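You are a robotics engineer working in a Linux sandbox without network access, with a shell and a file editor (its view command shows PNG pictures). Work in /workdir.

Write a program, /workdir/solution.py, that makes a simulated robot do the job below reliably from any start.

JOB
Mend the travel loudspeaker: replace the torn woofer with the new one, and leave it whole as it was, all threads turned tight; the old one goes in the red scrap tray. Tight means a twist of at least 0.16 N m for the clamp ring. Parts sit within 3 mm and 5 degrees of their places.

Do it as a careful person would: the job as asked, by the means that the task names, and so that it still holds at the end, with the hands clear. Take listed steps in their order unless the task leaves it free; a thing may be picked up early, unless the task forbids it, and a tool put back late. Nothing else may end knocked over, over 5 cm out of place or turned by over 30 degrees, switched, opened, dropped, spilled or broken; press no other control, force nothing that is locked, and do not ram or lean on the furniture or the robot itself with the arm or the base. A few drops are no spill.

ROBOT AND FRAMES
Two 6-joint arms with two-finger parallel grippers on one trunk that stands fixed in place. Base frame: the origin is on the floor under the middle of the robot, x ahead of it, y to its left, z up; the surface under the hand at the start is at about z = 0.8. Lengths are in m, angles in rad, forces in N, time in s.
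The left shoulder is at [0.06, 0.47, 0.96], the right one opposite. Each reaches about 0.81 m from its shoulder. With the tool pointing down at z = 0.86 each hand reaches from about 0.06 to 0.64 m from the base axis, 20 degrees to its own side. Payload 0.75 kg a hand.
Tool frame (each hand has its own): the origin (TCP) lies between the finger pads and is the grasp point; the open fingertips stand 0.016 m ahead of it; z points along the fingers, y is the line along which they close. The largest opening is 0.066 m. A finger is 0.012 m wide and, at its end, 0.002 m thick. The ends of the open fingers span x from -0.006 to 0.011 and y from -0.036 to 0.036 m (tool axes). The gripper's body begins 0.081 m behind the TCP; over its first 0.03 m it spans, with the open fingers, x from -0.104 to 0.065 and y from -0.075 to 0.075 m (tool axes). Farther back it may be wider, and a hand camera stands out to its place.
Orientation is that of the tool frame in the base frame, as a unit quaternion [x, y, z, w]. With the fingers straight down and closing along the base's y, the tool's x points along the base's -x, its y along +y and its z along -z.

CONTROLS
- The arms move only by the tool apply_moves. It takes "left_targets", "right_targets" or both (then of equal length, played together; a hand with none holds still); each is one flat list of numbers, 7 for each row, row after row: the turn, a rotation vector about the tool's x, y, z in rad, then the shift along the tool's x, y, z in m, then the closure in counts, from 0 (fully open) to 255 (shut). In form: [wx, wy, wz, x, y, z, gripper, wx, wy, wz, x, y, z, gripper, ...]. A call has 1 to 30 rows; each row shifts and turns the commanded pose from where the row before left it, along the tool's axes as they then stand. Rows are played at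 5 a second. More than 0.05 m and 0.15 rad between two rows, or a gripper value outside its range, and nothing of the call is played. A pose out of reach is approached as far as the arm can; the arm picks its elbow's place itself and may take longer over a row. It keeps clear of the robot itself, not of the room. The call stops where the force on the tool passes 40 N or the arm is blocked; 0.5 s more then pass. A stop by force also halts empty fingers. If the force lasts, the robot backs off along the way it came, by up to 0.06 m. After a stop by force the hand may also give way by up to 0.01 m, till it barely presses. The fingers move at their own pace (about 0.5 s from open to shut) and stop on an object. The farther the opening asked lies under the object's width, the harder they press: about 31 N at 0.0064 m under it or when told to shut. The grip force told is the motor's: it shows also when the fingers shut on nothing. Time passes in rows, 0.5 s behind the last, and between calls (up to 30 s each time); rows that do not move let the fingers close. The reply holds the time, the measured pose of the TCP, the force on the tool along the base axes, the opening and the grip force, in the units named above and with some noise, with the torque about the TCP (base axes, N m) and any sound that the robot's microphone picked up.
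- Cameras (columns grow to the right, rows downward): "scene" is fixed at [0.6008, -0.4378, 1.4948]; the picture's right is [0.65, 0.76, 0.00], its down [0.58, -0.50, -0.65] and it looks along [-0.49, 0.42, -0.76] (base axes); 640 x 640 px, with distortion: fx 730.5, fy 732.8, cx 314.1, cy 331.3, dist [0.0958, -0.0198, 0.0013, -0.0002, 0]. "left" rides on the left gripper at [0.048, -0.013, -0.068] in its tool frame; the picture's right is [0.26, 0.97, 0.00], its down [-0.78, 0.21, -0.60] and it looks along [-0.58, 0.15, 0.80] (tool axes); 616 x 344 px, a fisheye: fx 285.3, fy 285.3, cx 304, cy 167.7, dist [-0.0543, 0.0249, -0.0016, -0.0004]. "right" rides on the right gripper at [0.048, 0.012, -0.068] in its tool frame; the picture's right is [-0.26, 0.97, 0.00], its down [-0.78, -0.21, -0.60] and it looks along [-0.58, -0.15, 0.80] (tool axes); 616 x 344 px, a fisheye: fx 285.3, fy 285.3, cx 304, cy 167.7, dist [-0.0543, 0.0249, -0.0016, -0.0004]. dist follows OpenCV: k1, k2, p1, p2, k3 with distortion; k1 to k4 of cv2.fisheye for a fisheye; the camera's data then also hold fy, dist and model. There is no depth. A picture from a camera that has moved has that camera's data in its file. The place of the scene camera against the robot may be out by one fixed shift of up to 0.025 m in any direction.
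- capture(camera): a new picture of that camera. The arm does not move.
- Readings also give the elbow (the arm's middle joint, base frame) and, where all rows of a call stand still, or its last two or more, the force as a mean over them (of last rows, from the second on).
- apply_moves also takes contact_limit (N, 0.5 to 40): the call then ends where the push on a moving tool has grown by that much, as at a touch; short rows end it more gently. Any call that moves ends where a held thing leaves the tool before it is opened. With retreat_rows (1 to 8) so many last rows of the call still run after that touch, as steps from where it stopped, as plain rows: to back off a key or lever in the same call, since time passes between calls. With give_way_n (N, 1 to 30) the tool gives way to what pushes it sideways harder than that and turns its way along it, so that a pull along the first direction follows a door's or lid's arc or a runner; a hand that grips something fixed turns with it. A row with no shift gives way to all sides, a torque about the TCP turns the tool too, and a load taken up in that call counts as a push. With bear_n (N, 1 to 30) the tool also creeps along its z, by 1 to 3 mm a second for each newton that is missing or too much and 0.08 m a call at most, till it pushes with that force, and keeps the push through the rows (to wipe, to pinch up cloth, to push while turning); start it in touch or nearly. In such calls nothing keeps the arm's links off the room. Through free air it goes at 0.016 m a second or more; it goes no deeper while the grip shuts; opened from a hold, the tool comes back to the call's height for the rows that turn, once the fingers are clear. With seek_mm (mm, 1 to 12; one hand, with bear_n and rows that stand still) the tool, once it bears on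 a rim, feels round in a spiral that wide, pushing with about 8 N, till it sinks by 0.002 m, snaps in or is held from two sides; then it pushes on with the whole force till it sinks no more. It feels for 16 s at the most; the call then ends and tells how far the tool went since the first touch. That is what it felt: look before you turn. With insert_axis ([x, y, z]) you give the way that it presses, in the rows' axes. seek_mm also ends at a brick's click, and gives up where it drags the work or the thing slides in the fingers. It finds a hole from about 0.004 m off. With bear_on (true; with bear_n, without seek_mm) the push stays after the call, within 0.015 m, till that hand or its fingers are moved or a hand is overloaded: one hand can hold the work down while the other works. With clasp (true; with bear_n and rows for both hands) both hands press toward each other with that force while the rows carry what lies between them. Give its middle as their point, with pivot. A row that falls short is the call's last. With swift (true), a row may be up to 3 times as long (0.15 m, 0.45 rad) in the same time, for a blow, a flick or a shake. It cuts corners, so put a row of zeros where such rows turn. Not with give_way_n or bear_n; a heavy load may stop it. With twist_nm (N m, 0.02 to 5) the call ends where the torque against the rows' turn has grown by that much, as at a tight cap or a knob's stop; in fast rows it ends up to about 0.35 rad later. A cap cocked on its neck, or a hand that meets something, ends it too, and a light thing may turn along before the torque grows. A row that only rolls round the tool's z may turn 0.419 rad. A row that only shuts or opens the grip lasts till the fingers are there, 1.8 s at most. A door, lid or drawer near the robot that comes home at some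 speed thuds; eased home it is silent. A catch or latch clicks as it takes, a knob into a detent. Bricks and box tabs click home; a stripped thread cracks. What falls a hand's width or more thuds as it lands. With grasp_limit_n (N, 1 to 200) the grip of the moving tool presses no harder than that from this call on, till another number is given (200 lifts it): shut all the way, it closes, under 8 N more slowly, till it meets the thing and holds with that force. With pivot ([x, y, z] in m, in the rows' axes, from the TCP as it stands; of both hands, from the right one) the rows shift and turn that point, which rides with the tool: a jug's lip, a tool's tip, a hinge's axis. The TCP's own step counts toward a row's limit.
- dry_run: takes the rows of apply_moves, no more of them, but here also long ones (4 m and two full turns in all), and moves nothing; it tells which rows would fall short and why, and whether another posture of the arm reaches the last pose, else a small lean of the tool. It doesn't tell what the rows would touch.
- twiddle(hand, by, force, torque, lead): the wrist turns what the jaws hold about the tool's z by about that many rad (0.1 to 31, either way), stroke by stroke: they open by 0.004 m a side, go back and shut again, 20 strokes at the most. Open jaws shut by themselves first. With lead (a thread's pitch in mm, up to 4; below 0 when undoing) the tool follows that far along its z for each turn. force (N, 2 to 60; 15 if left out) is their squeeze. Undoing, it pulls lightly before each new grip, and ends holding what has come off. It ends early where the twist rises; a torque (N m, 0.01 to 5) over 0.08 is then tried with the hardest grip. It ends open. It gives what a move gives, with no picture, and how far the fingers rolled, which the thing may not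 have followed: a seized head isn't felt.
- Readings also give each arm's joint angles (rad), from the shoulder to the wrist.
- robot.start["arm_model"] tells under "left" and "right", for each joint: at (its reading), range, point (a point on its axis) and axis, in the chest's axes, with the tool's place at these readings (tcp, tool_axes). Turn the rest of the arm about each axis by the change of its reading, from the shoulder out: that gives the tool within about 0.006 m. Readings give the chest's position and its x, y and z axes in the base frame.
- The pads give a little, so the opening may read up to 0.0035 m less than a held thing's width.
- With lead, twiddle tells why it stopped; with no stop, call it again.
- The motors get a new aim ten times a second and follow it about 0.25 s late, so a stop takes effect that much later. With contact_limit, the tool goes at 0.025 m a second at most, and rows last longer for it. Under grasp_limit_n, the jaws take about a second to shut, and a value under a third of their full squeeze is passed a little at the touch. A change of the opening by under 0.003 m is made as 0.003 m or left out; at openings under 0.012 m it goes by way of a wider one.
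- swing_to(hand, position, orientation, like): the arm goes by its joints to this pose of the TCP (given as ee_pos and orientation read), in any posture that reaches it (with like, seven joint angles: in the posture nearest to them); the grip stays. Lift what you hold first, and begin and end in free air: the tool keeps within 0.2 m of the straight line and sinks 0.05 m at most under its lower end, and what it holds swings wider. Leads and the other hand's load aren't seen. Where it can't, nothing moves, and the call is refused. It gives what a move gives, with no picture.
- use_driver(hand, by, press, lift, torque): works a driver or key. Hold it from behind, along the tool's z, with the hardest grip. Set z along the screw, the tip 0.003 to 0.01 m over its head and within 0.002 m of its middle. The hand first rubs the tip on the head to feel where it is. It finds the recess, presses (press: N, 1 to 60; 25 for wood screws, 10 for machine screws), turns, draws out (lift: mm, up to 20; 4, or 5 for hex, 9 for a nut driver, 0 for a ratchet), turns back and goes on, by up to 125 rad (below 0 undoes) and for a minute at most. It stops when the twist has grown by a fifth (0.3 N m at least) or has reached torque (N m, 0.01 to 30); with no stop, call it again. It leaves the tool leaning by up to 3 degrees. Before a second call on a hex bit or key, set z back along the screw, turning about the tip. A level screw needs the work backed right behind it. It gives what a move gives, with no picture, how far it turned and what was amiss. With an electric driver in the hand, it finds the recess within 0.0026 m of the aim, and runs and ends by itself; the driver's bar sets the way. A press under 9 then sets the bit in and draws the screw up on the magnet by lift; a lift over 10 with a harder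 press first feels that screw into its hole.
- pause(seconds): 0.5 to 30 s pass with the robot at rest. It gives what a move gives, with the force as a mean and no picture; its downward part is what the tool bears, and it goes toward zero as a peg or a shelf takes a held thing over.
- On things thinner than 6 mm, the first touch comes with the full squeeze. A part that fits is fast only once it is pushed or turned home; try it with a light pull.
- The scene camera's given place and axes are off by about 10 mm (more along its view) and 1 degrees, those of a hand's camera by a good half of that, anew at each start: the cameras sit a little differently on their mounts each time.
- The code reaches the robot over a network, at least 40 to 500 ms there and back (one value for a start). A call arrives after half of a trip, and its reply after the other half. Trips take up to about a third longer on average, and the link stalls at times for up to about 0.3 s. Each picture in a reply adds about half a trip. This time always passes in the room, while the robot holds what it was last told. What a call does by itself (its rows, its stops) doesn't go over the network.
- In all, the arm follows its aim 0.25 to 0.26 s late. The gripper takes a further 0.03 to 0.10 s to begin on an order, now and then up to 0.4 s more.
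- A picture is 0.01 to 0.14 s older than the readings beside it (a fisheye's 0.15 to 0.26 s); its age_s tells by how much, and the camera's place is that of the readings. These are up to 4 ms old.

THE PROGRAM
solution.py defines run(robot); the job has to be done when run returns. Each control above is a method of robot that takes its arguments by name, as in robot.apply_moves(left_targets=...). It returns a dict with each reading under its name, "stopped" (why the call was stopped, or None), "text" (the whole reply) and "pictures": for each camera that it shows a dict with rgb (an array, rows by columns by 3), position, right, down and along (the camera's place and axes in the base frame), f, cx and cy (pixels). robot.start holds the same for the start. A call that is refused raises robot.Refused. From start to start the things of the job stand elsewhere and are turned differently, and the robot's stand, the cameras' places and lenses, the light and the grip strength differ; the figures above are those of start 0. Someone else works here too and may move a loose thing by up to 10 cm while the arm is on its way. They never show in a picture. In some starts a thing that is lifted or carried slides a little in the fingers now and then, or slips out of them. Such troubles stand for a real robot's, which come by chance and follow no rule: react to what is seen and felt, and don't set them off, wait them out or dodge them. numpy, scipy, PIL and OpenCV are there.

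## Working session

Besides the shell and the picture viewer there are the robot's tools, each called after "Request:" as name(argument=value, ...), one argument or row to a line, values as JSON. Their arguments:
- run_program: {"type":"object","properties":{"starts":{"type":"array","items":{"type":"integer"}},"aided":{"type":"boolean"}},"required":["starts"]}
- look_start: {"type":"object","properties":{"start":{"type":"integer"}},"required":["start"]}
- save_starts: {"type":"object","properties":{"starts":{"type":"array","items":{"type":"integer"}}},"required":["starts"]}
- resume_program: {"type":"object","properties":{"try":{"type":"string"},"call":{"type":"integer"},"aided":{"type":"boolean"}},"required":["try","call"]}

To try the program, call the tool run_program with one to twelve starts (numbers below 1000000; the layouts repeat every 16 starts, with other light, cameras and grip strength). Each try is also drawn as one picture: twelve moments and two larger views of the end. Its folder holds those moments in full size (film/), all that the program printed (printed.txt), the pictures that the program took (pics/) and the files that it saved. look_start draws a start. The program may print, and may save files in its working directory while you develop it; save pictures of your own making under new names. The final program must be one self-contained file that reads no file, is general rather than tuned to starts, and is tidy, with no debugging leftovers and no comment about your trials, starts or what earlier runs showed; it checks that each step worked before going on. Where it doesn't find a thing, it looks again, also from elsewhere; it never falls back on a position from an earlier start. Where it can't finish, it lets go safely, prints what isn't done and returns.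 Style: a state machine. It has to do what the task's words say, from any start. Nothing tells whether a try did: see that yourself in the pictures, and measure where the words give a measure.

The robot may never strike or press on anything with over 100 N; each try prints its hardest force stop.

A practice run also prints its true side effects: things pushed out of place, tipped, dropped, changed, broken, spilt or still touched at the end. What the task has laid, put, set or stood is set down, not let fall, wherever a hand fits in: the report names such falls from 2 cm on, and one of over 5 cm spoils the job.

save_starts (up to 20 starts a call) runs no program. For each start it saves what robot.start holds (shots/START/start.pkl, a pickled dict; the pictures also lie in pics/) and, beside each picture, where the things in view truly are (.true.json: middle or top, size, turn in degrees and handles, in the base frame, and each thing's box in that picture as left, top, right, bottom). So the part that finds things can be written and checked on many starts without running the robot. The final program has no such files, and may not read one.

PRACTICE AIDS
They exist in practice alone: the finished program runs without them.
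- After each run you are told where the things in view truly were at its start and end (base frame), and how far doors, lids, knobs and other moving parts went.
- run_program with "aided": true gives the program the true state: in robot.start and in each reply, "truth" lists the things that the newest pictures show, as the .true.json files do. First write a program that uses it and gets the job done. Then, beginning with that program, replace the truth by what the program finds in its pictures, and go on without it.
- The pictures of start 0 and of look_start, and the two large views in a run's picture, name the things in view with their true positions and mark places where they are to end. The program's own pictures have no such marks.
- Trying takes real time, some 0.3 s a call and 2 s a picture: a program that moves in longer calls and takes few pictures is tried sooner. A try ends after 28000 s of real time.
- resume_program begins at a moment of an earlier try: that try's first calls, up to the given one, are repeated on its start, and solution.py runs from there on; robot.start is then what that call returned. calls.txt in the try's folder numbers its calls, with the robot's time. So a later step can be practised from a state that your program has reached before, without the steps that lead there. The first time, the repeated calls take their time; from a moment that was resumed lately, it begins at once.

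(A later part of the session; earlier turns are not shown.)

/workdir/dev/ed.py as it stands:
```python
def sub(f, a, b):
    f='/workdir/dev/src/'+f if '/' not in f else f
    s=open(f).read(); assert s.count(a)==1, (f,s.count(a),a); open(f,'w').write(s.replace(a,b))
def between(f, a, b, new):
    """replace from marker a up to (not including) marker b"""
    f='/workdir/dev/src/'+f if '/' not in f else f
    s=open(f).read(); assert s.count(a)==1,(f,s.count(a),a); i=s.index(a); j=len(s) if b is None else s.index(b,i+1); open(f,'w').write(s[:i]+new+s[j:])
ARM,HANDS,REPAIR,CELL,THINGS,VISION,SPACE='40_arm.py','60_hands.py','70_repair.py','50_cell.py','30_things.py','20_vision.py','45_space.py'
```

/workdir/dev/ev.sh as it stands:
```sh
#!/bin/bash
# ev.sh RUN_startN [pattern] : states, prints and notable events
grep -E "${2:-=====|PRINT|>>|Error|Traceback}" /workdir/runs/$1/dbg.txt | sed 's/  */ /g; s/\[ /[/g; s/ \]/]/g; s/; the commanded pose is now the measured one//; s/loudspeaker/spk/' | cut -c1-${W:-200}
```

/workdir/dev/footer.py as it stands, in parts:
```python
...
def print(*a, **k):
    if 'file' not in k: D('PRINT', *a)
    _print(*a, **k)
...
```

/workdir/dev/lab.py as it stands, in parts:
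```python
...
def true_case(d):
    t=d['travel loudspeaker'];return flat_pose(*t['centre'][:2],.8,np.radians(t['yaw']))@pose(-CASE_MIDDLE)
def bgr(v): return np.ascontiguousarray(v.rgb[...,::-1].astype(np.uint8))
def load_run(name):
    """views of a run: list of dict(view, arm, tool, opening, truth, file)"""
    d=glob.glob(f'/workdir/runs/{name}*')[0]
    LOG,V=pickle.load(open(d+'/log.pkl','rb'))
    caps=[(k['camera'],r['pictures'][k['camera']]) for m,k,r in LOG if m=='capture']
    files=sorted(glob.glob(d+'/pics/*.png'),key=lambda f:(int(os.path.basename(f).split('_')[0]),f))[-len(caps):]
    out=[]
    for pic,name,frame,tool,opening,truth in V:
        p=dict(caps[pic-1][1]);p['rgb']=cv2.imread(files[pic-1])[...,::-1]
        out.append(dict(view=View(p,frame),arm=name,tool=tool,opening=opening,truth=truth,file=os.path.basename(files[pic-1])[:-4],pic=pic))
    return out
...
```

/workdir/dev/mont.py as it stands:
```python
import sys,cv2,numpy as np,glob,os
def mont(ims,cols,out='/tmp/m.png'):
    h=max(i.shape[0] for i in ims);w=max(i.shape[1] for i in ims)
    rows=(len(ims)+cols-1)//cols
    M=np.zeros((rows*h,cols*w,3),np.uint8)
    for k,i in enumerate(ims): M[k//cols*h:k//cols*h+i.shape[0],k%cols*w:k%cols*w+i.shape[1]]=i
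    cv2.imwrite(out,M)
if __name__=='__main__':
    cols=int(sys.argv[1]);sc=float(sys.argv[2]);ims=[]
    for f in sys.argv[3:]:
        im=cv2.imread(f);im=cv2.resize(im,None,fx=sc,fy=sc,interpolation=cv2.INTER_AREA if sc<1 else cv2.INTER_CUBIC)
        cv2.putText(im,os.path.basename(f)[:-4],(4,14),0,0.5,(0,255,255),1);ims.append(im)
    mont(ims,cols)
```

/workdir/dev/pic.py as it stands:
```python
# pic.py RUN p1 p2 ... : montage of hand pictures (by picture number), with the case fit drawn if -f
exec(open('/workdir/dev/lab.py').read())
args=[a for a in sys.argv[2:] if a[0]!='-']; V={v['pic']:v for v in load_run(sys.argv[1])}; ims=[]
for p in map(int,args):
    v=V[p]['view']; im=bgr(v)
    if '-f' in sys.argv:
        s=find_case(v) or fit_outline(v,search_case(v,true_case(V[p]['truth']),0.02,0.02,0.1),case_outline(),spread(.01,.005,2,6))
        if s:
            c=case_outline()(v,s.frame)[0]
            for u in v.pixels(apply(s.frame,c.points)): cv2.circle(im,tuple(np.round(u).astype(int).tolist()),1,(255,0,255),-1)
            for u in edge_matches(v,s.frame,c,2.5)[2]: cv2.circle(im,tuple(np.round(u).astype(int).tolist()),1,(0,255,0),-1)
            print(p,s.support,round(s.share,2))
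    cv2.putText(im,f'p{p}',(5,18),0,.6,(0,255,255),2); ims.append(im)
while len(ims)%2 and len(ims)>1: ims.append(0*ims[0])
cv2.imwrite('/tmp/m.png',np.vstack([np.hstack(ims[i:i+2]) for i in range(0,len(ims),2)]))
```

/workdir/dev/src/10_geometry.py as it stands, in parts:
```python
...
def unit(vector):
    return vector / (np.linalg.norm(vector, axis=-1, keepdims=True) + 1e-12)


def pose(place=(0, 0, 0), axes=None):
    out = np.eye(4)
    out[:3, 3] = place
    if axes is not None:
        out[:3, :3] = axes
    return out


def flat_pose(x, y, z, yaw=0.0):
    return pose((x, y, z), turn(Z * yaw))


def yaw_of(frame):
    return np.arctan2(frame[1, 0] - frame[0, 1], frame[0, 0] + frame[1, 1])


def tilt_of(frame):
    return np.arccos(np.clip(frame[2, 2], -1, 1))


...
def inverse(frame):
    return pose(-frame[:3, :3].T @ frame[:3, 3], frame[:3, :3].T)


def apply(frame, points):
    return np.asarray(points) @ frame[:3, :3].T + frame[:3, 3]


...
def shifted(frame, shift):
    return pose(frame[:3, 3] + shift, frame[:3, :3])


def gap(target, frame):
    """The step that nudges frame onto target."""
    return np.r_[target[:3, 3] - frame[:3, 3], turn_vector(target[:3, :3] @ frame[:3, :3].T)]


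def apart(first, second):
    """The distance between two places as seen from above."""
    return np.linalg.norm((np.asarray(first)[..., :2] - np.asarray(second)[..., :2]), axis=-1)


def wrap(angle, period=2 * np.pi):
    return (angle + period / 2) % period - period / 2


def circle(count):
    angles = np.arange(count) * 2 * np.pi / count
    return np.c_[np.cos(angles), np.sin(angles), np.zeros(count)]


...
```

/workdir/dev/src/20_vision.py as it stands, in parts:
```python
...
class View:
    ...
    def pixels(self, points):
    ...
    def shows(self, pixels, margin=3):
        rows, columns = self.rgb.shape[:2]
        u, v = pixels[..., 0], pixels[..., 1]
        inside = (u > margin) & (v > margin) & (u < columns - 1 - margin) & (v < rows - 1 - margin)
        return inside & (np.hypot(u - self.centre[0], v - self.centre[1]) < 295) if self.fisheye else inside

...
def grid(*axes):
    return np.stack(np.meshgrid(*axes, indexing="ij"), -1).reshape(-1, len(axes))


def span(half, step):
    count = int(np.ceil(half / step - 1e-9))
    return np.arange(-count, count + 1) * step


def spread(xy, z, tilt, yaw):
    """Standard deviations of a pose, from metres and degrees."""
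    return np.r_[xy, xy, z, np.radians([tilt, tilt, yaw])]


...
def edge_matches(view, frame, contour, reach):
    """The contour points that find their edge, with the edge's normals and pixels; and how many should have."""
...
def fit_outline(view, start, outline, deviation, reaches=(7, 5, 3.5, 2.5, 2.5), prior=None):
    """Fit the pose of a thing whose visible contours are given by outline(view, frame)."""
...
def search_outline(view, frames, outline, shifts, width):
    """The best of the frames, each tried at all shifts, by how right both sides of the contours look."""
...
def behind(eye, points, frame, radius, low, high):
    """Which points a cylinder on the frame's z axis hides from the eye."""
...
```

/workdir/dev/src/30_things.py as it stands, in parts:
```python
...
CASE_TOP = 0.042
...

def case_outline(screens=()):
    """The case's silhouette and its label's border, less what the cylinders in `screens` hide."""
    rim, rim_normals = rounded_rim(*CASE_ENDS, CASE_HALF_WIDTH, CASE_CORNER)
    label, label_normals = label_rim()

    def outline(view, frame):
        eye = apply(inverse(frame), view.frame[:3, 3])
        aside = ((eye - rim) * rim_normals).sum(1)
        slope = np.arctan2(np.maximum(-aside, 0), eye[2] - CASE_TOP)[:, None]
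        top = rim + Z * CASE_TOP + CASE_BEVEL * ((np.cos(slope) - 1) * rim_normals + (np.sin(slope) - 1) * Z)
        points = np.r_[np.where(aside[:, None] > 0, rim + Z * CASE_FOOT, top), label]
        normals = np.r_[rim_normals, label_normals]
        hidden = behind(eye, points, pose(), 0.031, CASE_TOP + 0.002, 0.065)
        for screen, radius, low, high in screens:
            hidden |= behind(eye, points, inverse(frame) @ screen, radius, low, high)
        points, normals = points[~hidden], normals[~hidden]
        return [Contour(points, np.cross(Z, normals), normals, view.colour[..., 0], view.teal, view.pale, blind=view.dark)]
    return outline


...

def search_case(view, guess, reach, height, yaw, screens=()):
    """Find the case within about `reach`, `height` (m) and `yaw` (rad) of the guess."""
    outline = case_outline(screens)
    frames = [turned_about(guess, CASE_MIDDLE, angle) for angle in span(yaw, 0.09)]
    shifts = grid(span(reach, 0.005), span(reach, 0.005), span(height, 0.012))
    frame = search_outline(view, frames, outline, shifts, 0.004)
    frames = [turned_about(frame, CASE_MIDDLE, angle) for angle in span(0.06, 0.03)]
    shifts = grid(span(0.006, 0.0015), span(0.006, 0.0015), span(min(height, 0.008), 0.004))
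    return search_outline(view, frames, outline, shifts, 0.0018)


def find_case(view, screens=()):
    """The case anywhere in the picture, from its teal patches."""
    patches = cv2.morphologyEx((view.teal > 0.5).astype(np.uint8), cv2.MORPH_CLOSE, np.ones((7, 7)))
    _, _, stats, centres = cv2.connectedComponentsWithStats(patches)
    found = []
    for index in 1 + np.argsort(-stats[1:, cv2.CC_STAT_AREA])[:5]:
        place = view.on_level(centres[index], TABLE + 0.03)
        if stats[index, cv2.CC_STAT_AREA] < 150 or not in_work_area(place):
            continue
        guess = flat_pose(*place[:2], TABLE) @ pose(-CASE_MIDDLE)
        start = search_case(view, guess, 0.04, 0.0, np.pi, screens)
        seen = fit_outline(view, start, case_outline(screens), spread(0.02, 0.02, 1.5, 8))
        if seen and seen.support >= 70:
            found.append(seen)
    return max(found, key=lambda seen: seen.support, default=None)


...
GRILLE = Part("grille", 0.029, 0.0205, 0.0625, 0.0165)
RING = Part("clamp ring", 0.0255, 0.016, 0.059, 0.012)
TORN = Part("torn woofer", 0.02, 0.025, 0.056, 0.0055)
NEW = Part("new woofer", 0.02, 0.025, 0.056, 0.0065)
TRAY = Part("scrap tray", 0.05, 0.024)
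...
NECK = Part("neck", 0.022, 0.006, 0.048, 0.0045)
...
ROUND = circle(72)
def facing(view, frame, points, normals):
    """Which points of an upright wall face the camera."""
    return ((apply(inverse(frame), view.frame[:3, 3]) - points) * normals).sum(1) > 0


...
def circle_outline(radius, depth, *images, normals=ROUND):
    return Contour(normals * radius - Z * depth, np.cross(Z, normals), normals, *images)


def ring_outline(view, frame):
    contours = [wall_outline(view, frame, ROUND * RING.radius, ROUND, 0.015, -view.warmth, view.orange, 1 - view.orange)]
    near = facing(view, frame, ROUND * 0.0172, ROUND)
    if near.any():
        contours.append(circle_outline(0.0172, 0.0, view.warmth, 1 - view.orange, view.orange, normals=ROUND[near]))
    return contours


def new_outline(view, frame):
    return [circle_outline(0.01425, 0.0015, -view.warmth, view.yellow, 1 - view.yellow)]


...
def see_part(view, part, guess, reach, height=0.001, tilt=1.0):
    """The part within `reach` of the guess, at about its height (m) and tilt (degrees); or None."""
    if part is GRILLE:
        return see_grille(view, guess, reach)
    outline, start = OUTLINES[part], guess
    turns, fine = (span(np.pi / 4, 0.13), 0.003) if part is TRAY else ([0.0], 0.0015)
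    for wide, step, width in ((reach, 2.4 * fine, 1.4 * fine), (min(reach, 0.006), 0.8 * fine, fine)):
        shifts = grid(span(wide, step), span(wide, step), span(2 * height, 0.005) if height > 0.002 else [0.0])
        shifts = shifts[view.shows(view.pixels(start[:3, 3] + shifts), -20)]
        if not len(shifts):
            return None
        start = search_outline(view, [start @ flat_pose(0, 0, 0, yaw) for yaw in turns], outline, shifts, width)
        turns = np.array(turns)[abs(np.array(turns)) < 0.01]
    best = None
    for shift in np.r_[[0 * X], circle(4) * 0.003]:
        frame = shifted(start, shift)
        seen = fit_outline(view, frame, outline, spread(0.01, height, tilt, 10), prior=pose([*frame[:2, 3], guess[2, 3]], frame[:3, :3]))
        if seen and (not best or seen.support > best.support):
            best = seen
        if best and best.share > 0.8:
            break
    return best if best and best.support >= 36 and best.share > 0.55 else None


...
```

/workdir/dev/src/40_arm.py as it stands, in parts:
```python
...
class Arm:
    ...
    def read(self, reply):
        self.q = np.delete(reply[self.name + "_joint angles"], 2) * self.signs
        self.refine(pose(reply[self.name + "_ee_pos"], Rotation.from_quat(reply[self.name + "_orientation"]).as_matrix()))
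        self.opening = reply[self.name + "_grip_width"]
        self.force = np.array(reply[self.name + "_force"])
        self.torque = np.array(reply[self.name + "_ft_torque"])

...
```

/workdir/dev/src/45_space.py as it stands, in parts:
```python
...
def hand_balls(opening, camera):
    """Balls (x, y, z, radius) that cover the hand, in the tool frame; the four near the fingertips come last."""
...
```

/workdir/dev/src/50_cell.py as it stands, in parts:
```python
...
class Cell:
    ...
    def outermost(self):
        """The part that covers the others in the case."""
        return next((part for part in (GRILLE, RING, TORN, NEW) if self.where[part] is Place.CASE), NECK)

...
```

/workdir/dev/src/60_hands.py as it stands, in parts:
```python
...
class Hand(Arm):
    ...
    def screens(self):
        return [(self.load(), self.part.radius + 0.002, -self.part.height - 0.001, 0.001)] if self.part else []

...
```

Request:
resume_program(
  try="051_start9",
  call=41,
  aided=true,
)

```text
start 9: the program ran to its end; ended at 135 s after 26 calls; force stops 0; side effects: ts case is still touched; ts grille is still touched; picture: runs/055_start9/film.png
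truly, at the start (base frame, m): travel loudspeaker middle [0.503, 0.066, 0.824], turned -94.0 degrees; new woofer middle [0.41, -0.142, 0.812], turned 23.0 degrees; clamp ring middle [0.505, 0.097, 0.851], turned -94.0 degrees; round grille middle [0.505, 0.097, 0.852], turned -94.0 degrees; torn woofer middle [0.505, 0.097, 0.843], turned -94.0 degrees; red scrap tray top [0.39, 0.19, 0.804], turned -87.0 degrees; scrap tray middle [0.39, 0.19, 0.812], turned -87.0 degrees; index card middle [0.64, 0.215, 0.801], turned 0.0 degrees
truly, at the end (base frame, m): travel loudspeaker middle [0.489, 0.077, 0.824], turned -93.0 degrees; new woofer middle [0.41, -0.142, 0.812], turned 23.0 degrees; clamp ring middle [0.491, 0.107, 0.851], turned -93.0 degrees; round grille middle [0.491, 0.106, 0.865], turned -93.0 degrees; torn woofer middle [0.491, 0.107, 0.843], turned -93.0 degrees; red scrap tray top [0.39, 0.19, 0.804], turned -87.0 degrees; scrap tray middle [0.39, 0.19, 0.812], turned -87.0 degrees; index card middle [0.64, 0.215, 0.801], turned 0.0 degrees; fault note middle [0.71, 0.07, 0.802], turned -82.0 degrees; bottom cover middle [0.701, -0.05, 0.802], turned -88.0 degrees; rubber stamp middle [0.745, 0.185, 0.833], turned -90.0 degrees; ink pad middle [0.8, 0.245, 0.805], turned -90.0 degrees; screw tray middle [0.65, -0.355, 0.804], turned -90.0 degrees
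```

```bash
cd /workdir; dev/ev.sh 055_start9 'wig|push'
```

```text
[51 p1 t101] push right -22.0 F [-3.4 -3. 23.8] z 854.6
[64 p3 t122] wig 4 [2.7 -2.2 -2.3] [21. 2. 3.] 861.9 H 28.4 
[65 p3 t126] wig 6 [3. -1.8 -3.] [20. 12. -1.] 862.1 H 27.4 
[66 p3 t131] wig 8 [2.6 -1.2 -10.5] [20. -4. 4.] 862.3 H 29.1 
[67 p3 t135] wig 10 [-4. 3.1 -3.3] [0. -9. -2.] 874.9 H 26.5 pop
```

```bash
cd /workdir; python3 dev/calls.py 051_start6 113 158 | cut -c1-150 | grep -v swing; python3 dev/pic.py 051_start6 20 21 22 46 -f
```

```text
113 look r louds [ 360 -161 824] y-74 t0 | grill [393 -55 810] y-120 t0 | ring [ 351 -132 855] y160 t0 | torn [ 352 -132 843] y-74 t0 | new [262 -66 8
114 apply r n2 t256 p[ 351.1 -131.8 886.8] q5 2.80 F[1 1 2] Tz0.03 w65.9
116 apply r n7 t259 p[ 351.5 -130.8 868.9] q5 2.80 F[0 1 2] Tz0.01 w65.9
117 apply r n2 t260 p[ 351. -131.4 868.8] q5 2.80 F[ 0 0 -1] Tz-0.03 w65.9
118 apply r n2 t262 p[ 350.9 -131.6 868.7] q5 2.80 F[1 1 0] Tz-0.04 w65.9
119 apply r n2 t263 p[ 350. -132.5 868.1] q5 2.80 F[2 2 0] Tz0.03 w65.9
120 apply r n1 t265 p[ 350.4 -132.9 867.8] q5 2.80 F[ 2 1 -1] Tz0.02 w50.9 {'grasp_limit_n': 4}
121 apply r n2 t266 p[ 350.4 -132.7 867.5] q5 2.80 F[2 2 2] Tz0.02 w50.2 {'grasp_limit_n': 200}
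122 apply r n2 t268 p[ 350.5 -132.7 867.3] q5 2.80 F[-2 -1 8] Tz0.01 w50.2
123 look r 
124 apply r n30 t275 p[ 350.9 -133.2 867.7] q5 -1.00 F[-1 -2 11] Tz-0.06 w50.2
125 apply r n2 t276 p[ 350.9 -133.2 867.6] q5 -1.13 F[-1 -1 14] Tz-0.06 w50.2
126 look r ring [ 352 -131 856] y25 t0
127 apply r n9 t279 p[ 350.5 -133.8 877.4] q5 -1.13 F[-1 0 -3] Tz0.01 w50.2
128 look r ring [ 351 -132 865] y25 t0
129 apply r n7 t282 p[ 352.9 -131.5 868.4] q5 -1.13 F[1 1 2] Tz0.00 w50.2
130 apply r n2 t283 p[ 352.9 -131.5 868.1] q5 -1.13 F[-2 -2 0] Tz0.00 w50.2
131 apply r n1 t284 p[ 353.4 -131.3 867.9] q5 -1.13 F[0 0 1] Tz0.00 w54.1 {'grasp_limit_n': 200}
132 apply r n1 t285 p[ 353. -131.7 867.8] q5 -1.13 F[-2 -2 -1] Tz0.02 w65.9 {'grasp_limit_n': 200}
133 apply r n7 t287 p[ 352.1 -132.5 887.3] q5 -1.13 F[ 1 -1 -3] Tz0.03 w65.9
134 apply r n15 t291 p[ 353.1 -131.1 891.9] q5 2.80 F[-1 -1 -2] Tz0.01 w65.9
135 look r ring [ 353 -130 853] y24 t7 | torn [ 352 -131 843] y-74 t0
136 apply r n2 t292 p[ 353.8 -128.7 885.3] q5 2.80 F[0 1 2] Tz0.00 w65.9
138 apply r n7 t296 p[ 354.1 -128.6 866.6] q5 2.79 F[1 0 2] Tz0.02 w65.9
139 apply r n2 t297 p[ 352.3 -130.5 866.6] q5 2.79 F[-2 -1 0] Tz0.00 w65.9
140 apply r n1 t299 p[ 352.6 -130.5 866.8] q5 2.79 F[1 0 0] Tz0.00 w50.7 {'grasp_limit_n': 4}
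141 apply r n2 t300 p[ 352.7 -130.4 866.9] q5 2.79 F[ 0 -1 0] Tz-0.01 w50.0 {'grasp_limit_n': 200}
142 apply r n2 t302 p[ 352.5 -130.2 865.9] q5 2.79 F[-2 0 8] Tz-0.02 w49.8
143 look r ring [ 353 -130 853] y23 t6 | torn [ 352 -131 844] y-74 t0
144 apply r n18 t306 p[ 352.6 -130.1 863.6] q5 0.64 F[ 1 2 10] Tz-0.41 w49.0
145 look r louds [ 386 -121 824] y14 t0 | ring [ 356 -128 856] y141 t0 | torn [ 356 -127 843] y35 t0
146 apply r n9 t309 p[ 352.1 -131.2 871.8] q5 0.63 F[ 0 0 -2] Tz-0.04 w49.0
147 look r louds [ 385 -122 824] y14 t0 | ring [ 356 -129 864] y141 t0 | torn [ 355 -129 843] y36 t0
148 apply r n6 t312 p[ 352.1 -131.6 886.8] q5 0.64 F[ 0 0 -2] Tz-0.02 w49.0
149 look r ring [ 356 -129 879] y140 t1
150 apply r n9 t315 p[ 269.3 -183.1 851.8] q5 0.52 F[ 2 4 -2] Tz-0.01 w49.0
151 look r ring [ 273 -180 844] y152 t1
153 apply r n10 t319 p[ 267.6 -183. 822. ] q5 0.52 F[1 2 2] Tz0.01 w49.0
154 apply r n6 t321 p[ 268.3 -182.4 816.9] q5 0.51 F[-3 -7 26] Tz0.17 w49.0
155 apply r n2 t322 p[ 268.1 -182.4 817.1] q5 0.51 F[-2 -2 5] Tz0.07 w49.0
156 apply r n1 t324 p[ 268.9 -183.3 817.3] q5 0.51 F[-1 -1 0] Tz0.02 w53.0 {'grasp_limit_n': 200}
157 apply r n1 t325 p[ 268.4 -182.5 817.3] q5 0.51 F[ 0 -1 0] Tz-0.03 w65.9 {'grasp_limit_n': 200}
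158 apply r n9 t328 p[ 267.3 -182.7 846. ] q5 0.52 F[ 0 0 -3] Tz0.02 w65.9
20 70 0.99
21 37 1.19
22 34 1.13
46 20 1.05
```

View /tmp/m.png

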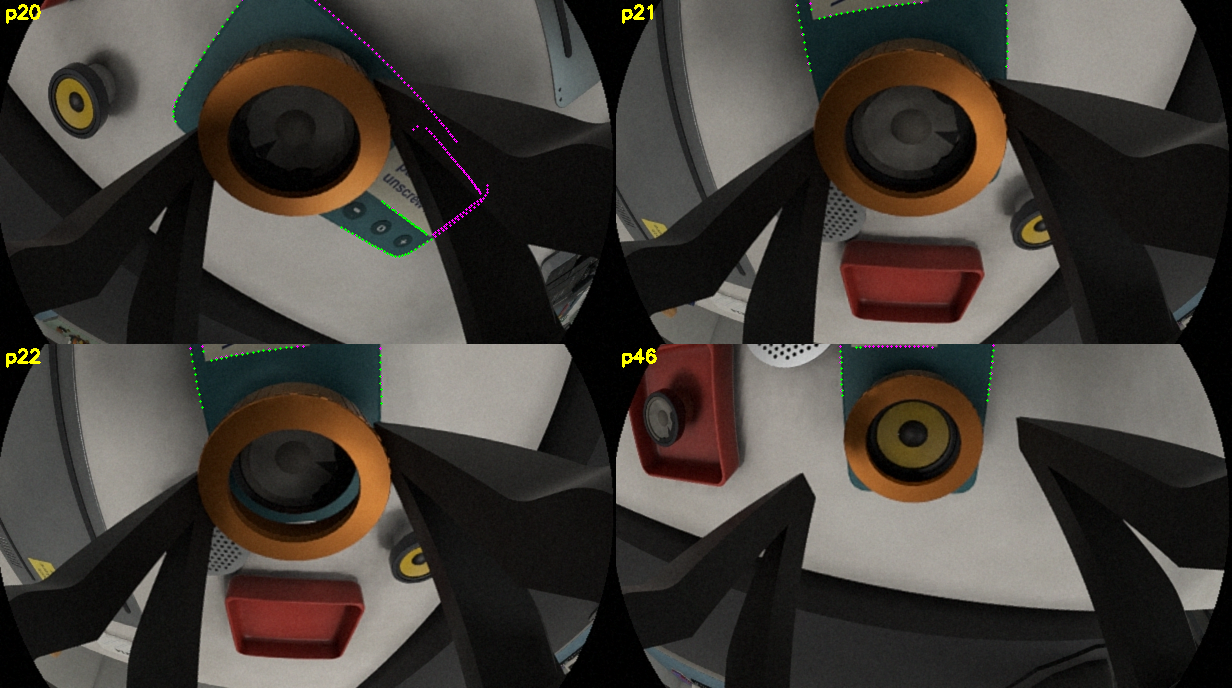

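```bash
cd /workdir
cat > dev/bench.py <<'E'
# bench.py : helpers to replay vision on all saved hand pictures
exec(open('/workdir/dev/lab.py').read())
NAMES={GRILLE:'round grille',RING:'clamp ring',TORN:'torn woofer',NEW:'new woofer',TRAY:'scrap tray'}
def runs(*pats): return [os.path.basename(d) for p in pats for d in sorted(glob.glob(f'/workdir/runs/{p}*')) if os.path.exists(d+'/log.pkl') and glob.glob(d+'/pics/*png')]
def true_top(T,part):
    t=T[NAMES[part]]; return flat_pose(*(np.array(t['centre'])+Z*part.height/2),np.radians(t['yaw']))
def sheet(items,cols=4,scale=.5,out='/tmp/m.png'):
    ims=[]
    for label,im in items:
        im=cv2.resize(im,None,fx=scale,fy=scale,interpolation=cv2.INTER_AREA); cv2.putText(im,label,(3,12),0,.42,(0,255,255),1); ims.append(im)
    while len(ims)%cols: ims.append(0*ims[0])
    cv2.imwrite(out,np.vstack([np.hstack(ims[i:i+cols]) for i in range(0,len(ims),cols)]))
def crop(v,point,half=.045,size=200,img=None):
    c=v.pixels(point); r=half*v.focal[0]/np.linalg.norm(point-v.frame[:3,3]); s=size/2/r
    return cv2.warpAffine(bgr(v) if img is None else img,np.array([[s,0,size/2-s*c[0]],[0,s,size/2-s*c[1]]]),(size,size),flags=cv2.INTER_CUBIC)
def finger_cover(v,tool,opening,points):
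    """share of the points that the fingers hide (rough)"""
    eye=v.frame[:3,3]; b=hand_balls(opening,np.zeros(3))[7:]; c=apply(tool,b[:,:3]); d=unit(points-eye)
    t=((c-eye)@d.T).T; dist=np.linalg.norm(eye+d[:,None]*t[...,None]-c,axis=2)
    return (dist<b[:,3]*.8).any(1).mean()
E
cat > /tmp/b1.py <<'E'
exec(open('/workdir/dev/bench.py').read())
part={'ring':RING,'new':NEW,'torn':TORN,'grille':GRILLE,'tray':TRAY}[sys.argv[1]]
rng=np.random.default_rng(0); bad=[]; sh=[]
for r in runs('049','05'):
    for p in load_run(r):
        T,v=p['truth'],p['view']
        if NAMES[part] not in T or T[NAMES[part]]['tilt']>4: continue
        top=true_top(T,part)
        if any(NAMES[o] in T and o!=part and apart(true_top(T,o)[:3,3],top[:3,3])<.02 and true_top(T,o)[2,3]>top[2,3] for o in (GRILLE,RING) if part!=TRAY): continue
        rim=apply(top,circle(24)*part.radius); d=np.linalg.norm(top[:3,3]-v.frame[:3,3])
        if d>.26 or v.shows(v.pixels(rim)).mean()<.85 or finger_cover(v,p['tool'],p['opening'],rim)>.2: continue
        s=see_part(v,part,shifted(top,np.r_[rng.normal(0,.002,2),0]),.012,.003,3)
        e=np.linalg.norm(gap(s.frame,top)[:3]) if s else 1
        sh.append(s.share if s else 0)
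        if e>.012 or s.share<.65: bad.append((f"{r[1:3]}s{r[9:]} p{p['pic']} {s.share if s else 0:.2f} e{e*1e3:.0f}",crop(v,top[:3,3],1.8*part.radius)))
print(len(sh),len(bad),np.percentile(sh,[2,5,10,25,50]))
if bad: sheet(bad[:28],7,.9)
E
time python3 /tmp/b1.py ring
```

```text
265 2 [0.73 0.78 0.82 0.86 0.93]
real	0m16.606s
user	0m15.295s
sys	0m1.149s
```

View /tmp/m.png

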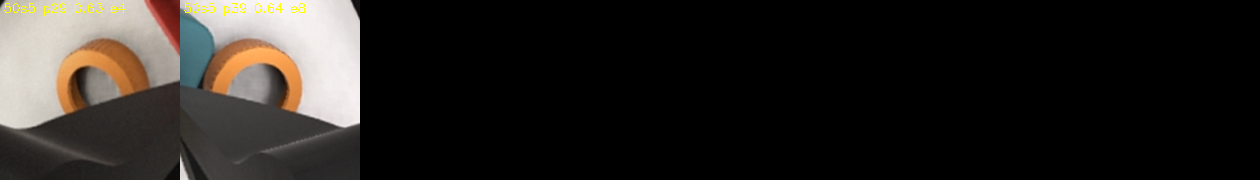

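```bash
cd /workdir; W=170 dev/ev.sh 051_start7 'learn' | sed -n 11,15p; python3 /tmp/b1.py new; cp /tmp/m.png /tmp/m1.png;  python3 /tmp/b1.py torn; cp /tmp/m.png /tmp/m2.png; python3 /tmp/b1.py grille;  cp /tmp/m.png /tmp/m3.png; python3 /tmp/b1.py tray; python3 -c "
import cv2,numpy as np
cv2.imwrite('/tmp/m.png',np.vstack([cv2.imread(f'/tmp/m{i}.png')[:540] for i in (1,2,3,'')]))"
```

```text
[53 p13 t117] learn right 121 0.98 miss [-1.8 -0.1 -1.2 -1.2 1.7 -0.1] rest [-0.2 0.1 0.1 -0.6 1.3 -0.3] case [260.2 -53.1] -51.8 err [-1.7 -0.2 -0.4 4. 1.4 0.9] [0.5 -2.
[72 p15 t152] learn right 107 0.93 miss [-1. -0.9 -1.1 -1.6 1.4 0.2] rest [-0.2 -0. -0.2 -1. 1.2 -0.3] case [258.6 -51.8] -51.4 err [-1.5 -0.4 -0.3 4. 1. 1.3] [0.5 -3.5 -
[87 p17 t182] learn right 107 0.95 miss [-0.6 0.2 -0.4 -0.8 1.2 -0.3] rest [-0.1 0.1 0.2 -0.5 1. -0.2] case [258.7 -50.3] -51.5 err [-1.4 -0.6 -0.4 3.9 0.7 1.4] [0.5 -3.8
[105 p19 t214] learn right 105 0.99 miss [-0.1 -0.2 0.4 -0.6 1. -0.1] rest [-0.1 0.1 0.5 -0.4 0.8 -0.2] case [259.2 -49.7] -51.4 err [-1.4 -0.6 -0.4 3.8 0.5 1.5] [0.5 -4.
[112 p21 t220] learn right 119 0.96 miss [0.1 0.8 0.6 -0.2 0.7 -0.3] rest [-0.1 0.1 0.5 -0.1 0.5 -0.1] case [260.1 -48.4] -51.6 err [-1.3 -0.6 -0.4 3.7 0.4 1.5] [0.5 -4. 
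125 18 [0.   0.   0.56 1.   1.  ]
139 36 [0.   0.   0.   0.68 0.79]
298 61 [0.   0.   0.   0.75 1.  ]
84 6 [0.61 0.65 0.7  0.79 0.94]
```

View /tmp/m.png

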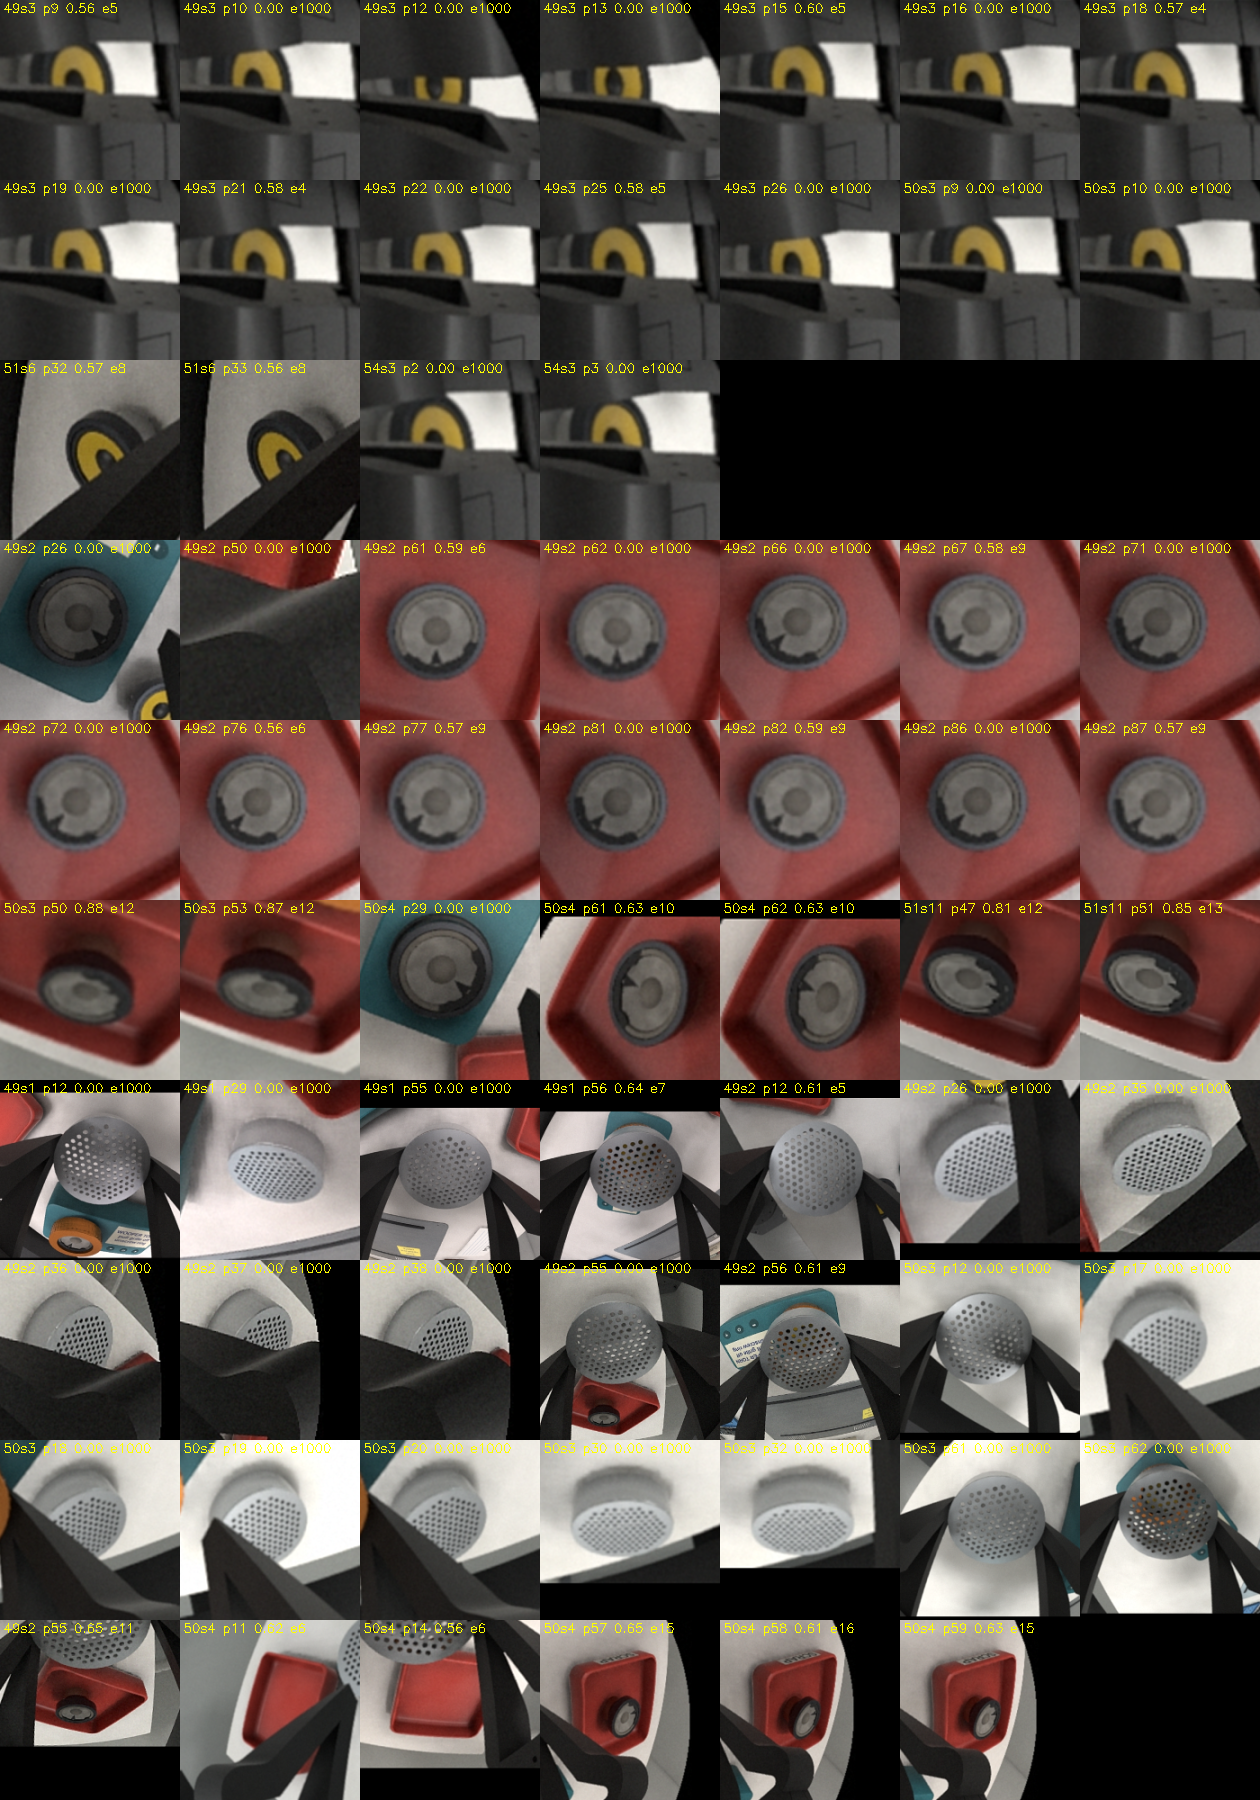

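```bash
cd /workdir; cat > /tmp/b2.py <<'E'
exec(open('/workdir/dev/bench.py').read())
p={x['pic']:x for x in load_run('051_start7')}[19]; v=p['view']
case=flat_pose(.2592,-.0497,.8,np.radians(-51.4))
for dz in (0,.002,.004):
  for reach in (.008,.012):
    s=see_part(v,RING,case@pose(Z*(RING.seat+dz)),reach,.003,3); print(dz,reach,s and (s.support,round(s.share,2),gap(s.frame,case@pose(Z*RING.seat))*U))
g=case@pose(Z*RING.seat)
for wide,step,width in ((.008,.0036,.0021),(.006,.0012,.0015)):
    g=search_outline(v,[g],ring_outline,grid(span(wide,step),span(wide,step),span(.006,.005)),width); print(gap(g,case@pose(Z*RING.seat))*U)
s=fit_outline(v,g,ring_outline,spread(.01,.003,3,10)); print(s.support,s.share)
im=bgr(v); 
for c in ring_outline(v,s.frame):
    for u in v.pixels(apply(s.frame,c.points)): cv2.circle(im,tuple(np.round(u).astype(int).tolist()),1,(255,0,255),-1)
    for u in edge_matches(v,s.frame,c,2.5)[2]: cv2.circle(im,tuple(np.round(u).astype(int).tolist()),1,(0,255,0),-1)
cv2.imwrite('/tmp/m.png',np.hstack([im[:200,180:440],cv2.cvtColor((v.orange*255).astype(np.uint8),8)[:200,180:440]]).repeat(2,0).repeat(2,1))
E
python3 /tmp/b2.py
```

```text
0 0.008 None
0 0.012 None
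0.002 0.008 (79, np.float64(0.8), array([ 0.67, -1.1 ,  5.61,  1.02, -0.51, -5.65]))
0.002 0.012 (79, np.float64(0.8), array([ 0.67, -1.1 ,  5.61,  1.02, -0.51, -5.65]))
0.004 0.008 (80, np.float64(0.81), array([ 0.8 , -0.79,  6.33,  1.45, -0.82, -0.74]))
0.004 0.012 (80, np.float64(0.81), array([ 0.8 , -0.79,  6.33,  1.45, -0.82, -0.74]))
[ 0.  -3.6  0.   0.   0.   0. ]
[ 0.  -2.4  5.   0.   0.   0. ]
81 0.81
```

View /tmp/m.png

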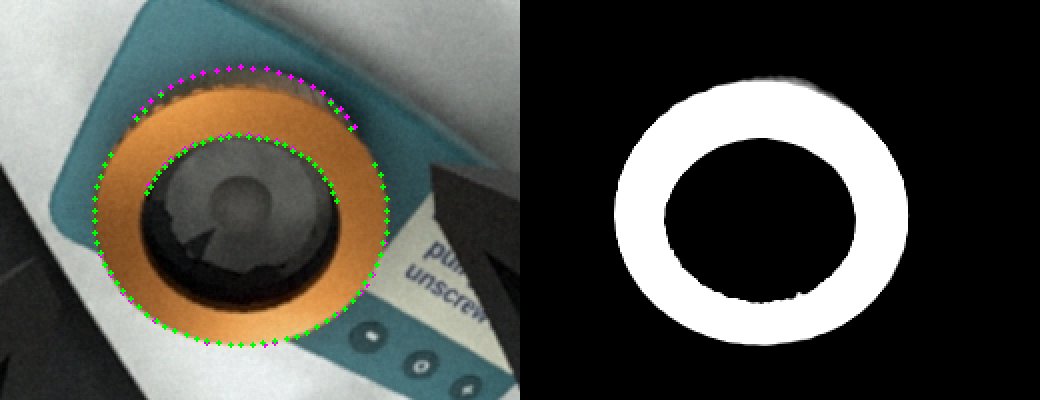

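```bash
cd /workdir; cat > /tmp/b2.py <<'E'
exec(open('/workdir/dev/bench.py').read())
p={x['pic']:x for x in load_run('051_start7')}[19]; v=p['view']
case=flat_pose(.2592,-.0497,.8,np.radians(-51.4)); seat=case@pose(Z*RING.seat)
_f=fit_outline
def fit_outline(view,start,*a,**k):
    s=_f(view,start,*a,**k); print(gap(start,seat)*U, s and (s.support,gap(s.frame,seat)*U)); return s
see_part(v,RING,seat,.008,.003,3)
E
python3 /tmp/b2.py
```

```text
[ 0.  -2.4  5.   0.   0.   0. ] (43, array([-0.26, -3.17, -0.38, -6.41,  2.88,  0.14]))
[ 3.  -2.4  5.   0.   0.   0. ] (42, array([ 0.05, -2.26,  2.14, -3.3 ,  1.31, -1.42]))
[0.  0.6 5.  0.  0.  0. ] (43, array([ 0.16, -2.22,  2.39, -3.7 , -0.09,  0.59]))
[-3.  -2.4  5.   0.   0.   0. ] (44, array([-0.97, -2.82, -0.06, -5.24,  2.66,  0.31]))
[ 0.  -5.4  5.   0.   0.   0. ] (44, array([ 0.69, -3.23,  0.91, -4.35,  1.27,  0.23]))
```

```bash
cd /workdir; cat > /tmp/e.py <<'E'
exec(open('/workdir/dev/ed.py').read())
between(THINGS,'def ring_outline','def new_outline','''def ring_outline(view, frame):
    """Those edges of the ring's top face behind which no wall shows: the far rim, and the near side of the hole."""
    far = ROUND[~facing(view, frame, ROUND * 0.04, ROUND)]
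    near = ROUND[facing(view, frame, ROUND * 0.0, ROUND)]
    return [circle_outline(RING.radius, 0.0, -view.warmth, view.orange, 1 - view.orange, normals=far),
            circle_outline(0.0172, 0.0, view.warmth, 1 - view.orange, view.orange, normals=near)]


''')
sub(THINGS,'''        frame = shifted(start, shift)
        seen = fit_outline(view, frame, outline, spread(0.01, height, tilt, 10), prior=pose([*frame[:2, 3], guess[2, 3]], frame[:3, :3]))
''','''        seen = fit_outline(view, shifted(start, shift), outline, spread(0.01, height, tilt, 10))
''')
E
cp -r dev/src /tmp/src_old; sed -i 's/np.r_\[rng.normal(0,.002,2),0\]/rng.normal(0,[.002,.002,.003])/' /tmp/b1.py; cat >> /tmp/b1.py <<'E'
E
python3 - <<'E'
s=open('/tmp/b1.py').read()
s=s.replace("        sh.append(","        if s: tl.append(np.degrees(tilt_of(s.frame))); ez.append(gap(s.frame,top)[2]*1e3)\n        sh.append(").replace("bad=[];","bad=[]; tl=[]; ez=[];")
s+="print('tilt',np.percentile(tl,[50,90,98]),'dz',np.percentile(ez,[2,10,50,90,98]))\n"
open('/tmp/b1.py','w').write(s)
E
python3 /tmp/b1.py ring; python3 /tmp/e.py;  python3 /tmp/b1.py ring; python3 /tmp/b2.py
```

```text
265 14 [0.   0.64 0.77 0.85 0.92]
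tilt [0.58 1.69 3.21] dz [-2.4  -1.01 -0.11  1.07  2.38]
265 5 [0.74 0.8  0.85 0.91 0.97]
tilt [0.54 1.35 2.01] dz [-2.34 -0.7   0.06  0.98  2.53]
[ 1.2 -1.2  5.   0.   0.   0. ] (96, array([ 0.84, -0.69,  6.55,  1.64, -0.9 ,  0.01]))
```

```bash
cd /workdir; cat > /tmp/e.py <<'E'
exec(open('/workdir/dev/ed.py').read())
sub(THINGS,'''def case_outline(screens=()):
    """The case's silhouette and its label's border, less what the cylinders in `screens` hide."""''','''def case_outline(outermost, screens=()):
    """The case's silhouette and its label's border, less what its outermost part and the parts in `screens` hide."""''')
sub(THINGS,'''        hidden = behind(eye, points, pose(), 0.031, CASE_TOP + 0.002, 0.065)
        for screen, radius, low, high in screens:
            hidden |= behind(eye, points, inverse(frame) @ screen, radius, low, high)
''','''        hidden = behind(eye, points, pose(), outermost.radius + 0.002, CASE_TOP + 0.002, outermost.seat + 0.004)
        for part, top in screens:
            hidden |= behind(eye, points, inverse(frame) @ top, part.radius + 0.002, -part.height - 0.001, 0.001)
''')
sub(THINGS,'''def search_case(view, guess, reach, height, yaw, screens=()):
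    """Find the case within about `reach`, `height` (m) and `yaw` (rad) of the guess."""
    outline = case_outline(screens)
''','''def search_case(view, outline, guess, reach, height, yaw):
    """Find the case within about `reach`, `height` (m) and `yaw` (rad) of the guess."""
''')
sub(THINGS,'def find_case(view, screens=()):','def find_case(view, outline):')
sub(THINGS,'''search_case(view, guess, 0.04, 0.0, np.pi, screens)
        seen = fit_outline(view, start, case_outline(screens), spread''','''search_case(view, outline, guess, 0.04, 0.0, np.pi)
        seen = fit_outline(view, start, outline, spread''')
E
python3 /tmp/e.py; cat > /tmp/b3.py <<'E'
exec(open('/workdir/dev/bench.py').read())
import re
rows=[]
for r in runs('049','050','051'):
    L={}
    for l in open(f'runs/{r}/dbg.txt'):
        m=re.match(r'\[\d+ p(\d+) .*learn .* case \[ *([-\d.]+) +([-\d.]+) *\] ([-\d.]+)',l)
        if m: L[int(m[1])]=[float(x) for x in m.groups()[1:]]
    off=None
    for p in load_run(r):
        T,v=p['truth'],p['view']
        if 'travel loudspeaker' not in T or T['travel loudspeaker']['tilt']>1: continue
        tc=true_case(T)
        if p['pic'] in L and apart(np.array(L[p['pic']])/1e3,tc[:3,3])<.012: off=np.r_[np.array(L[p['pic']][:2])/1e3-tc[:2,3],0]
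        if off is None or np.linalg.norm(tc[:3,3]+Z*.05-v.frame[:3,3])>.17 or not v.shows(v.pixels(tc[:3,3]+Z*.05),60): continue
        outer=NECK; screens=[]
        for part in (NEW,TORN,RING,GRILLE):
            if NAMES[part] in T:
                top=true_top(T,part)
                if apart(top[:3,3],tc[:3,3])<.006 and top[2,3]<.8+part.seat+.006: outer=part
                elif top[2,3]>.845: screens.append((part,shifted(top,off)))
        guess=shifted(tc,off); o=case_outline(outer,screens)
        k=fit_outline(v,guess,o,spread(.004,.003,1,3)); s=fit_outline(v,search_case(v,o,guess,.03,.024,.24),o,spread(.01,.0075,2.7,6))
        d=(v.frame[:3,:3]@[0,-1,0]); ang=np.degrees(wrap(yaw_of(tc)-np.arctan2(d[1],d[0])))
        f=lambda x:(x.support,x.share,np.linalg.norm(gap(x.frame,guess)[:3])*1e3,np.sqrt(np.linalg.eigvalsh(x.covariance[:3,:3]).max())*1e3) if x else (0,0,0,0)
        rows.append((r,p['pic'],outer.name,len(screens),p['opening'],ang,*f(k),*f(s)))
pickle.dump(rows,open('/tmp/b3.pkl','wb'))
print(len(rows))
for x in rows:
    if x[6]<45 or x[7]<.55 or x[8]>5 or (x[12]>5 and x[10]>.8*x[6]): print(x[0][1:3]+x[0][9:],f'p{x[1]} {x[2][:5]} h{x[3]} w{x[4]*1e3:.0f} a{x[5]:.0f}','K %d %.2f e%.0f sd%.1f | S %d %.2f e%.0f'%x[6:13])
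E
time python3 /tmp/b3.py | head -70
```

```text
404
493 p22 clamp h1 w66 a-40 K 51 1.00 e0 sd0.6 | S 45 0.85 e18
493 p26 clamp h1 w66 a-40 K 52 1.04 e1 sd0.6 | S 46 0.87 e31
503 p21 clamp h0 w49 a107 K 54 0.52 e2 sd0.5 | S 24 0.22 e7
503 p22 torn  h1 w49 a108 K 46 0.48 e2 sd0.7 | S 46 0.48 e2
503 p23 torn  h1 w49 a108 K 51 0.54 e2 sd0.7 | S 51 0.54 e3
504 p54 clamp h0 w49 a87 K 65 0.54 e0 sd0.6 | S 48 0.40 e5
505 p22 clamp h0 w49 a100 K 48 0.53 e2 sd0.5 | S 48 0.53 e2
505 p23 torn  h1 w49 a100 K 46 0.53 e2 sd0.7 | S 46 0.53 e2
505 p24 torn  h1 w49 a100 K 64 0.84 e2 sd0.9 | S 57 0.72 e16
5111 p24 torn  h1 w49 a88 K 25 0.74 e1 sd2.2 | S 17 0.33 e6
5111 p33 neck h1 w38 a117 K 17 0.74 e2 sd3.2 | S 22 0.85 e32
5111 p34 neck h0 w66 a117 K 25 0.32 e1 sd3.0 | S 14 0.31 e32
5111 p41 new w h0 w66 a-105 K 112 0.88 e2 sd0.9 | S 91 0.76 e6
516 p21 clamp h0 w50 a6 K 41 1.14 e1 sd0.6 | S 41 1.11 e1
516 p22 torn  h1 w50 a6 K 40 1.11 e1 sd0.6 | S 40 1.11 e2
516 p46 clamp h0 w66 a-2 K 41 1.05 e2 sd0.4 | S 40 1.03 e2
516 p48 clamp h0 w66 a-2 K 37 1.00 e2 sd0.4 | S 37 1.00 e2
516 p50 clamp h0 w66 a-2 K 38 1.06 e2 sd0.4 | S 38 1.06 e2
516 p52 clamp h0 w66 a-2 K 38 1.03 e1 sd0.4 | S 31 0.30 e34
516 p54 clamp h0 w66 a-2 K 38 1.03 e1 sd0.4 | S 38 1.03 e1
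516 p56 clamp h0 w66 a-2 K 39 1.00 e2 sd0.4 | S 38 1.00 e2
518 p11 clamp h1 w56 a-47 K 41 1.05 e0 sd1.8 | S 41 1.05 e0
519 p10 grill h0 w66 a-15 K 41 1.14 e1 sd0.8 | S 42 1.14 e1
519 p18 clamp h1 w57 a12 K 33 1.00 e1 sd4.0 | S 33 1.00 e31
real	1m19.649s
user	1m15.690s
sys	0m3.650s
```

```bash
cd /workdir; cat > /tmp/b4.py <<'E'
exec(open('/workdir/dev/bench.py').read())
ims=[]
for r,n in (('051_start11',34),('050_start3',22)):
    p={x['pic']:x for x in load_run(r)}[n]; v=p['view']
    ims.append(np.hstack([bgr(v),(np.dstack([v.teal,v.dark,v.pale])*255).astype(np.uint8)]))
    print(np.percentile(v.grey,[10,50,90]))
cv2.imwrite('/tmp/m.png',np.vstack(ims))
E
python3 /tmp/b4.py
```

```text
[0.1  0.45 0.98]
[0.13 0.4  0.99]
```

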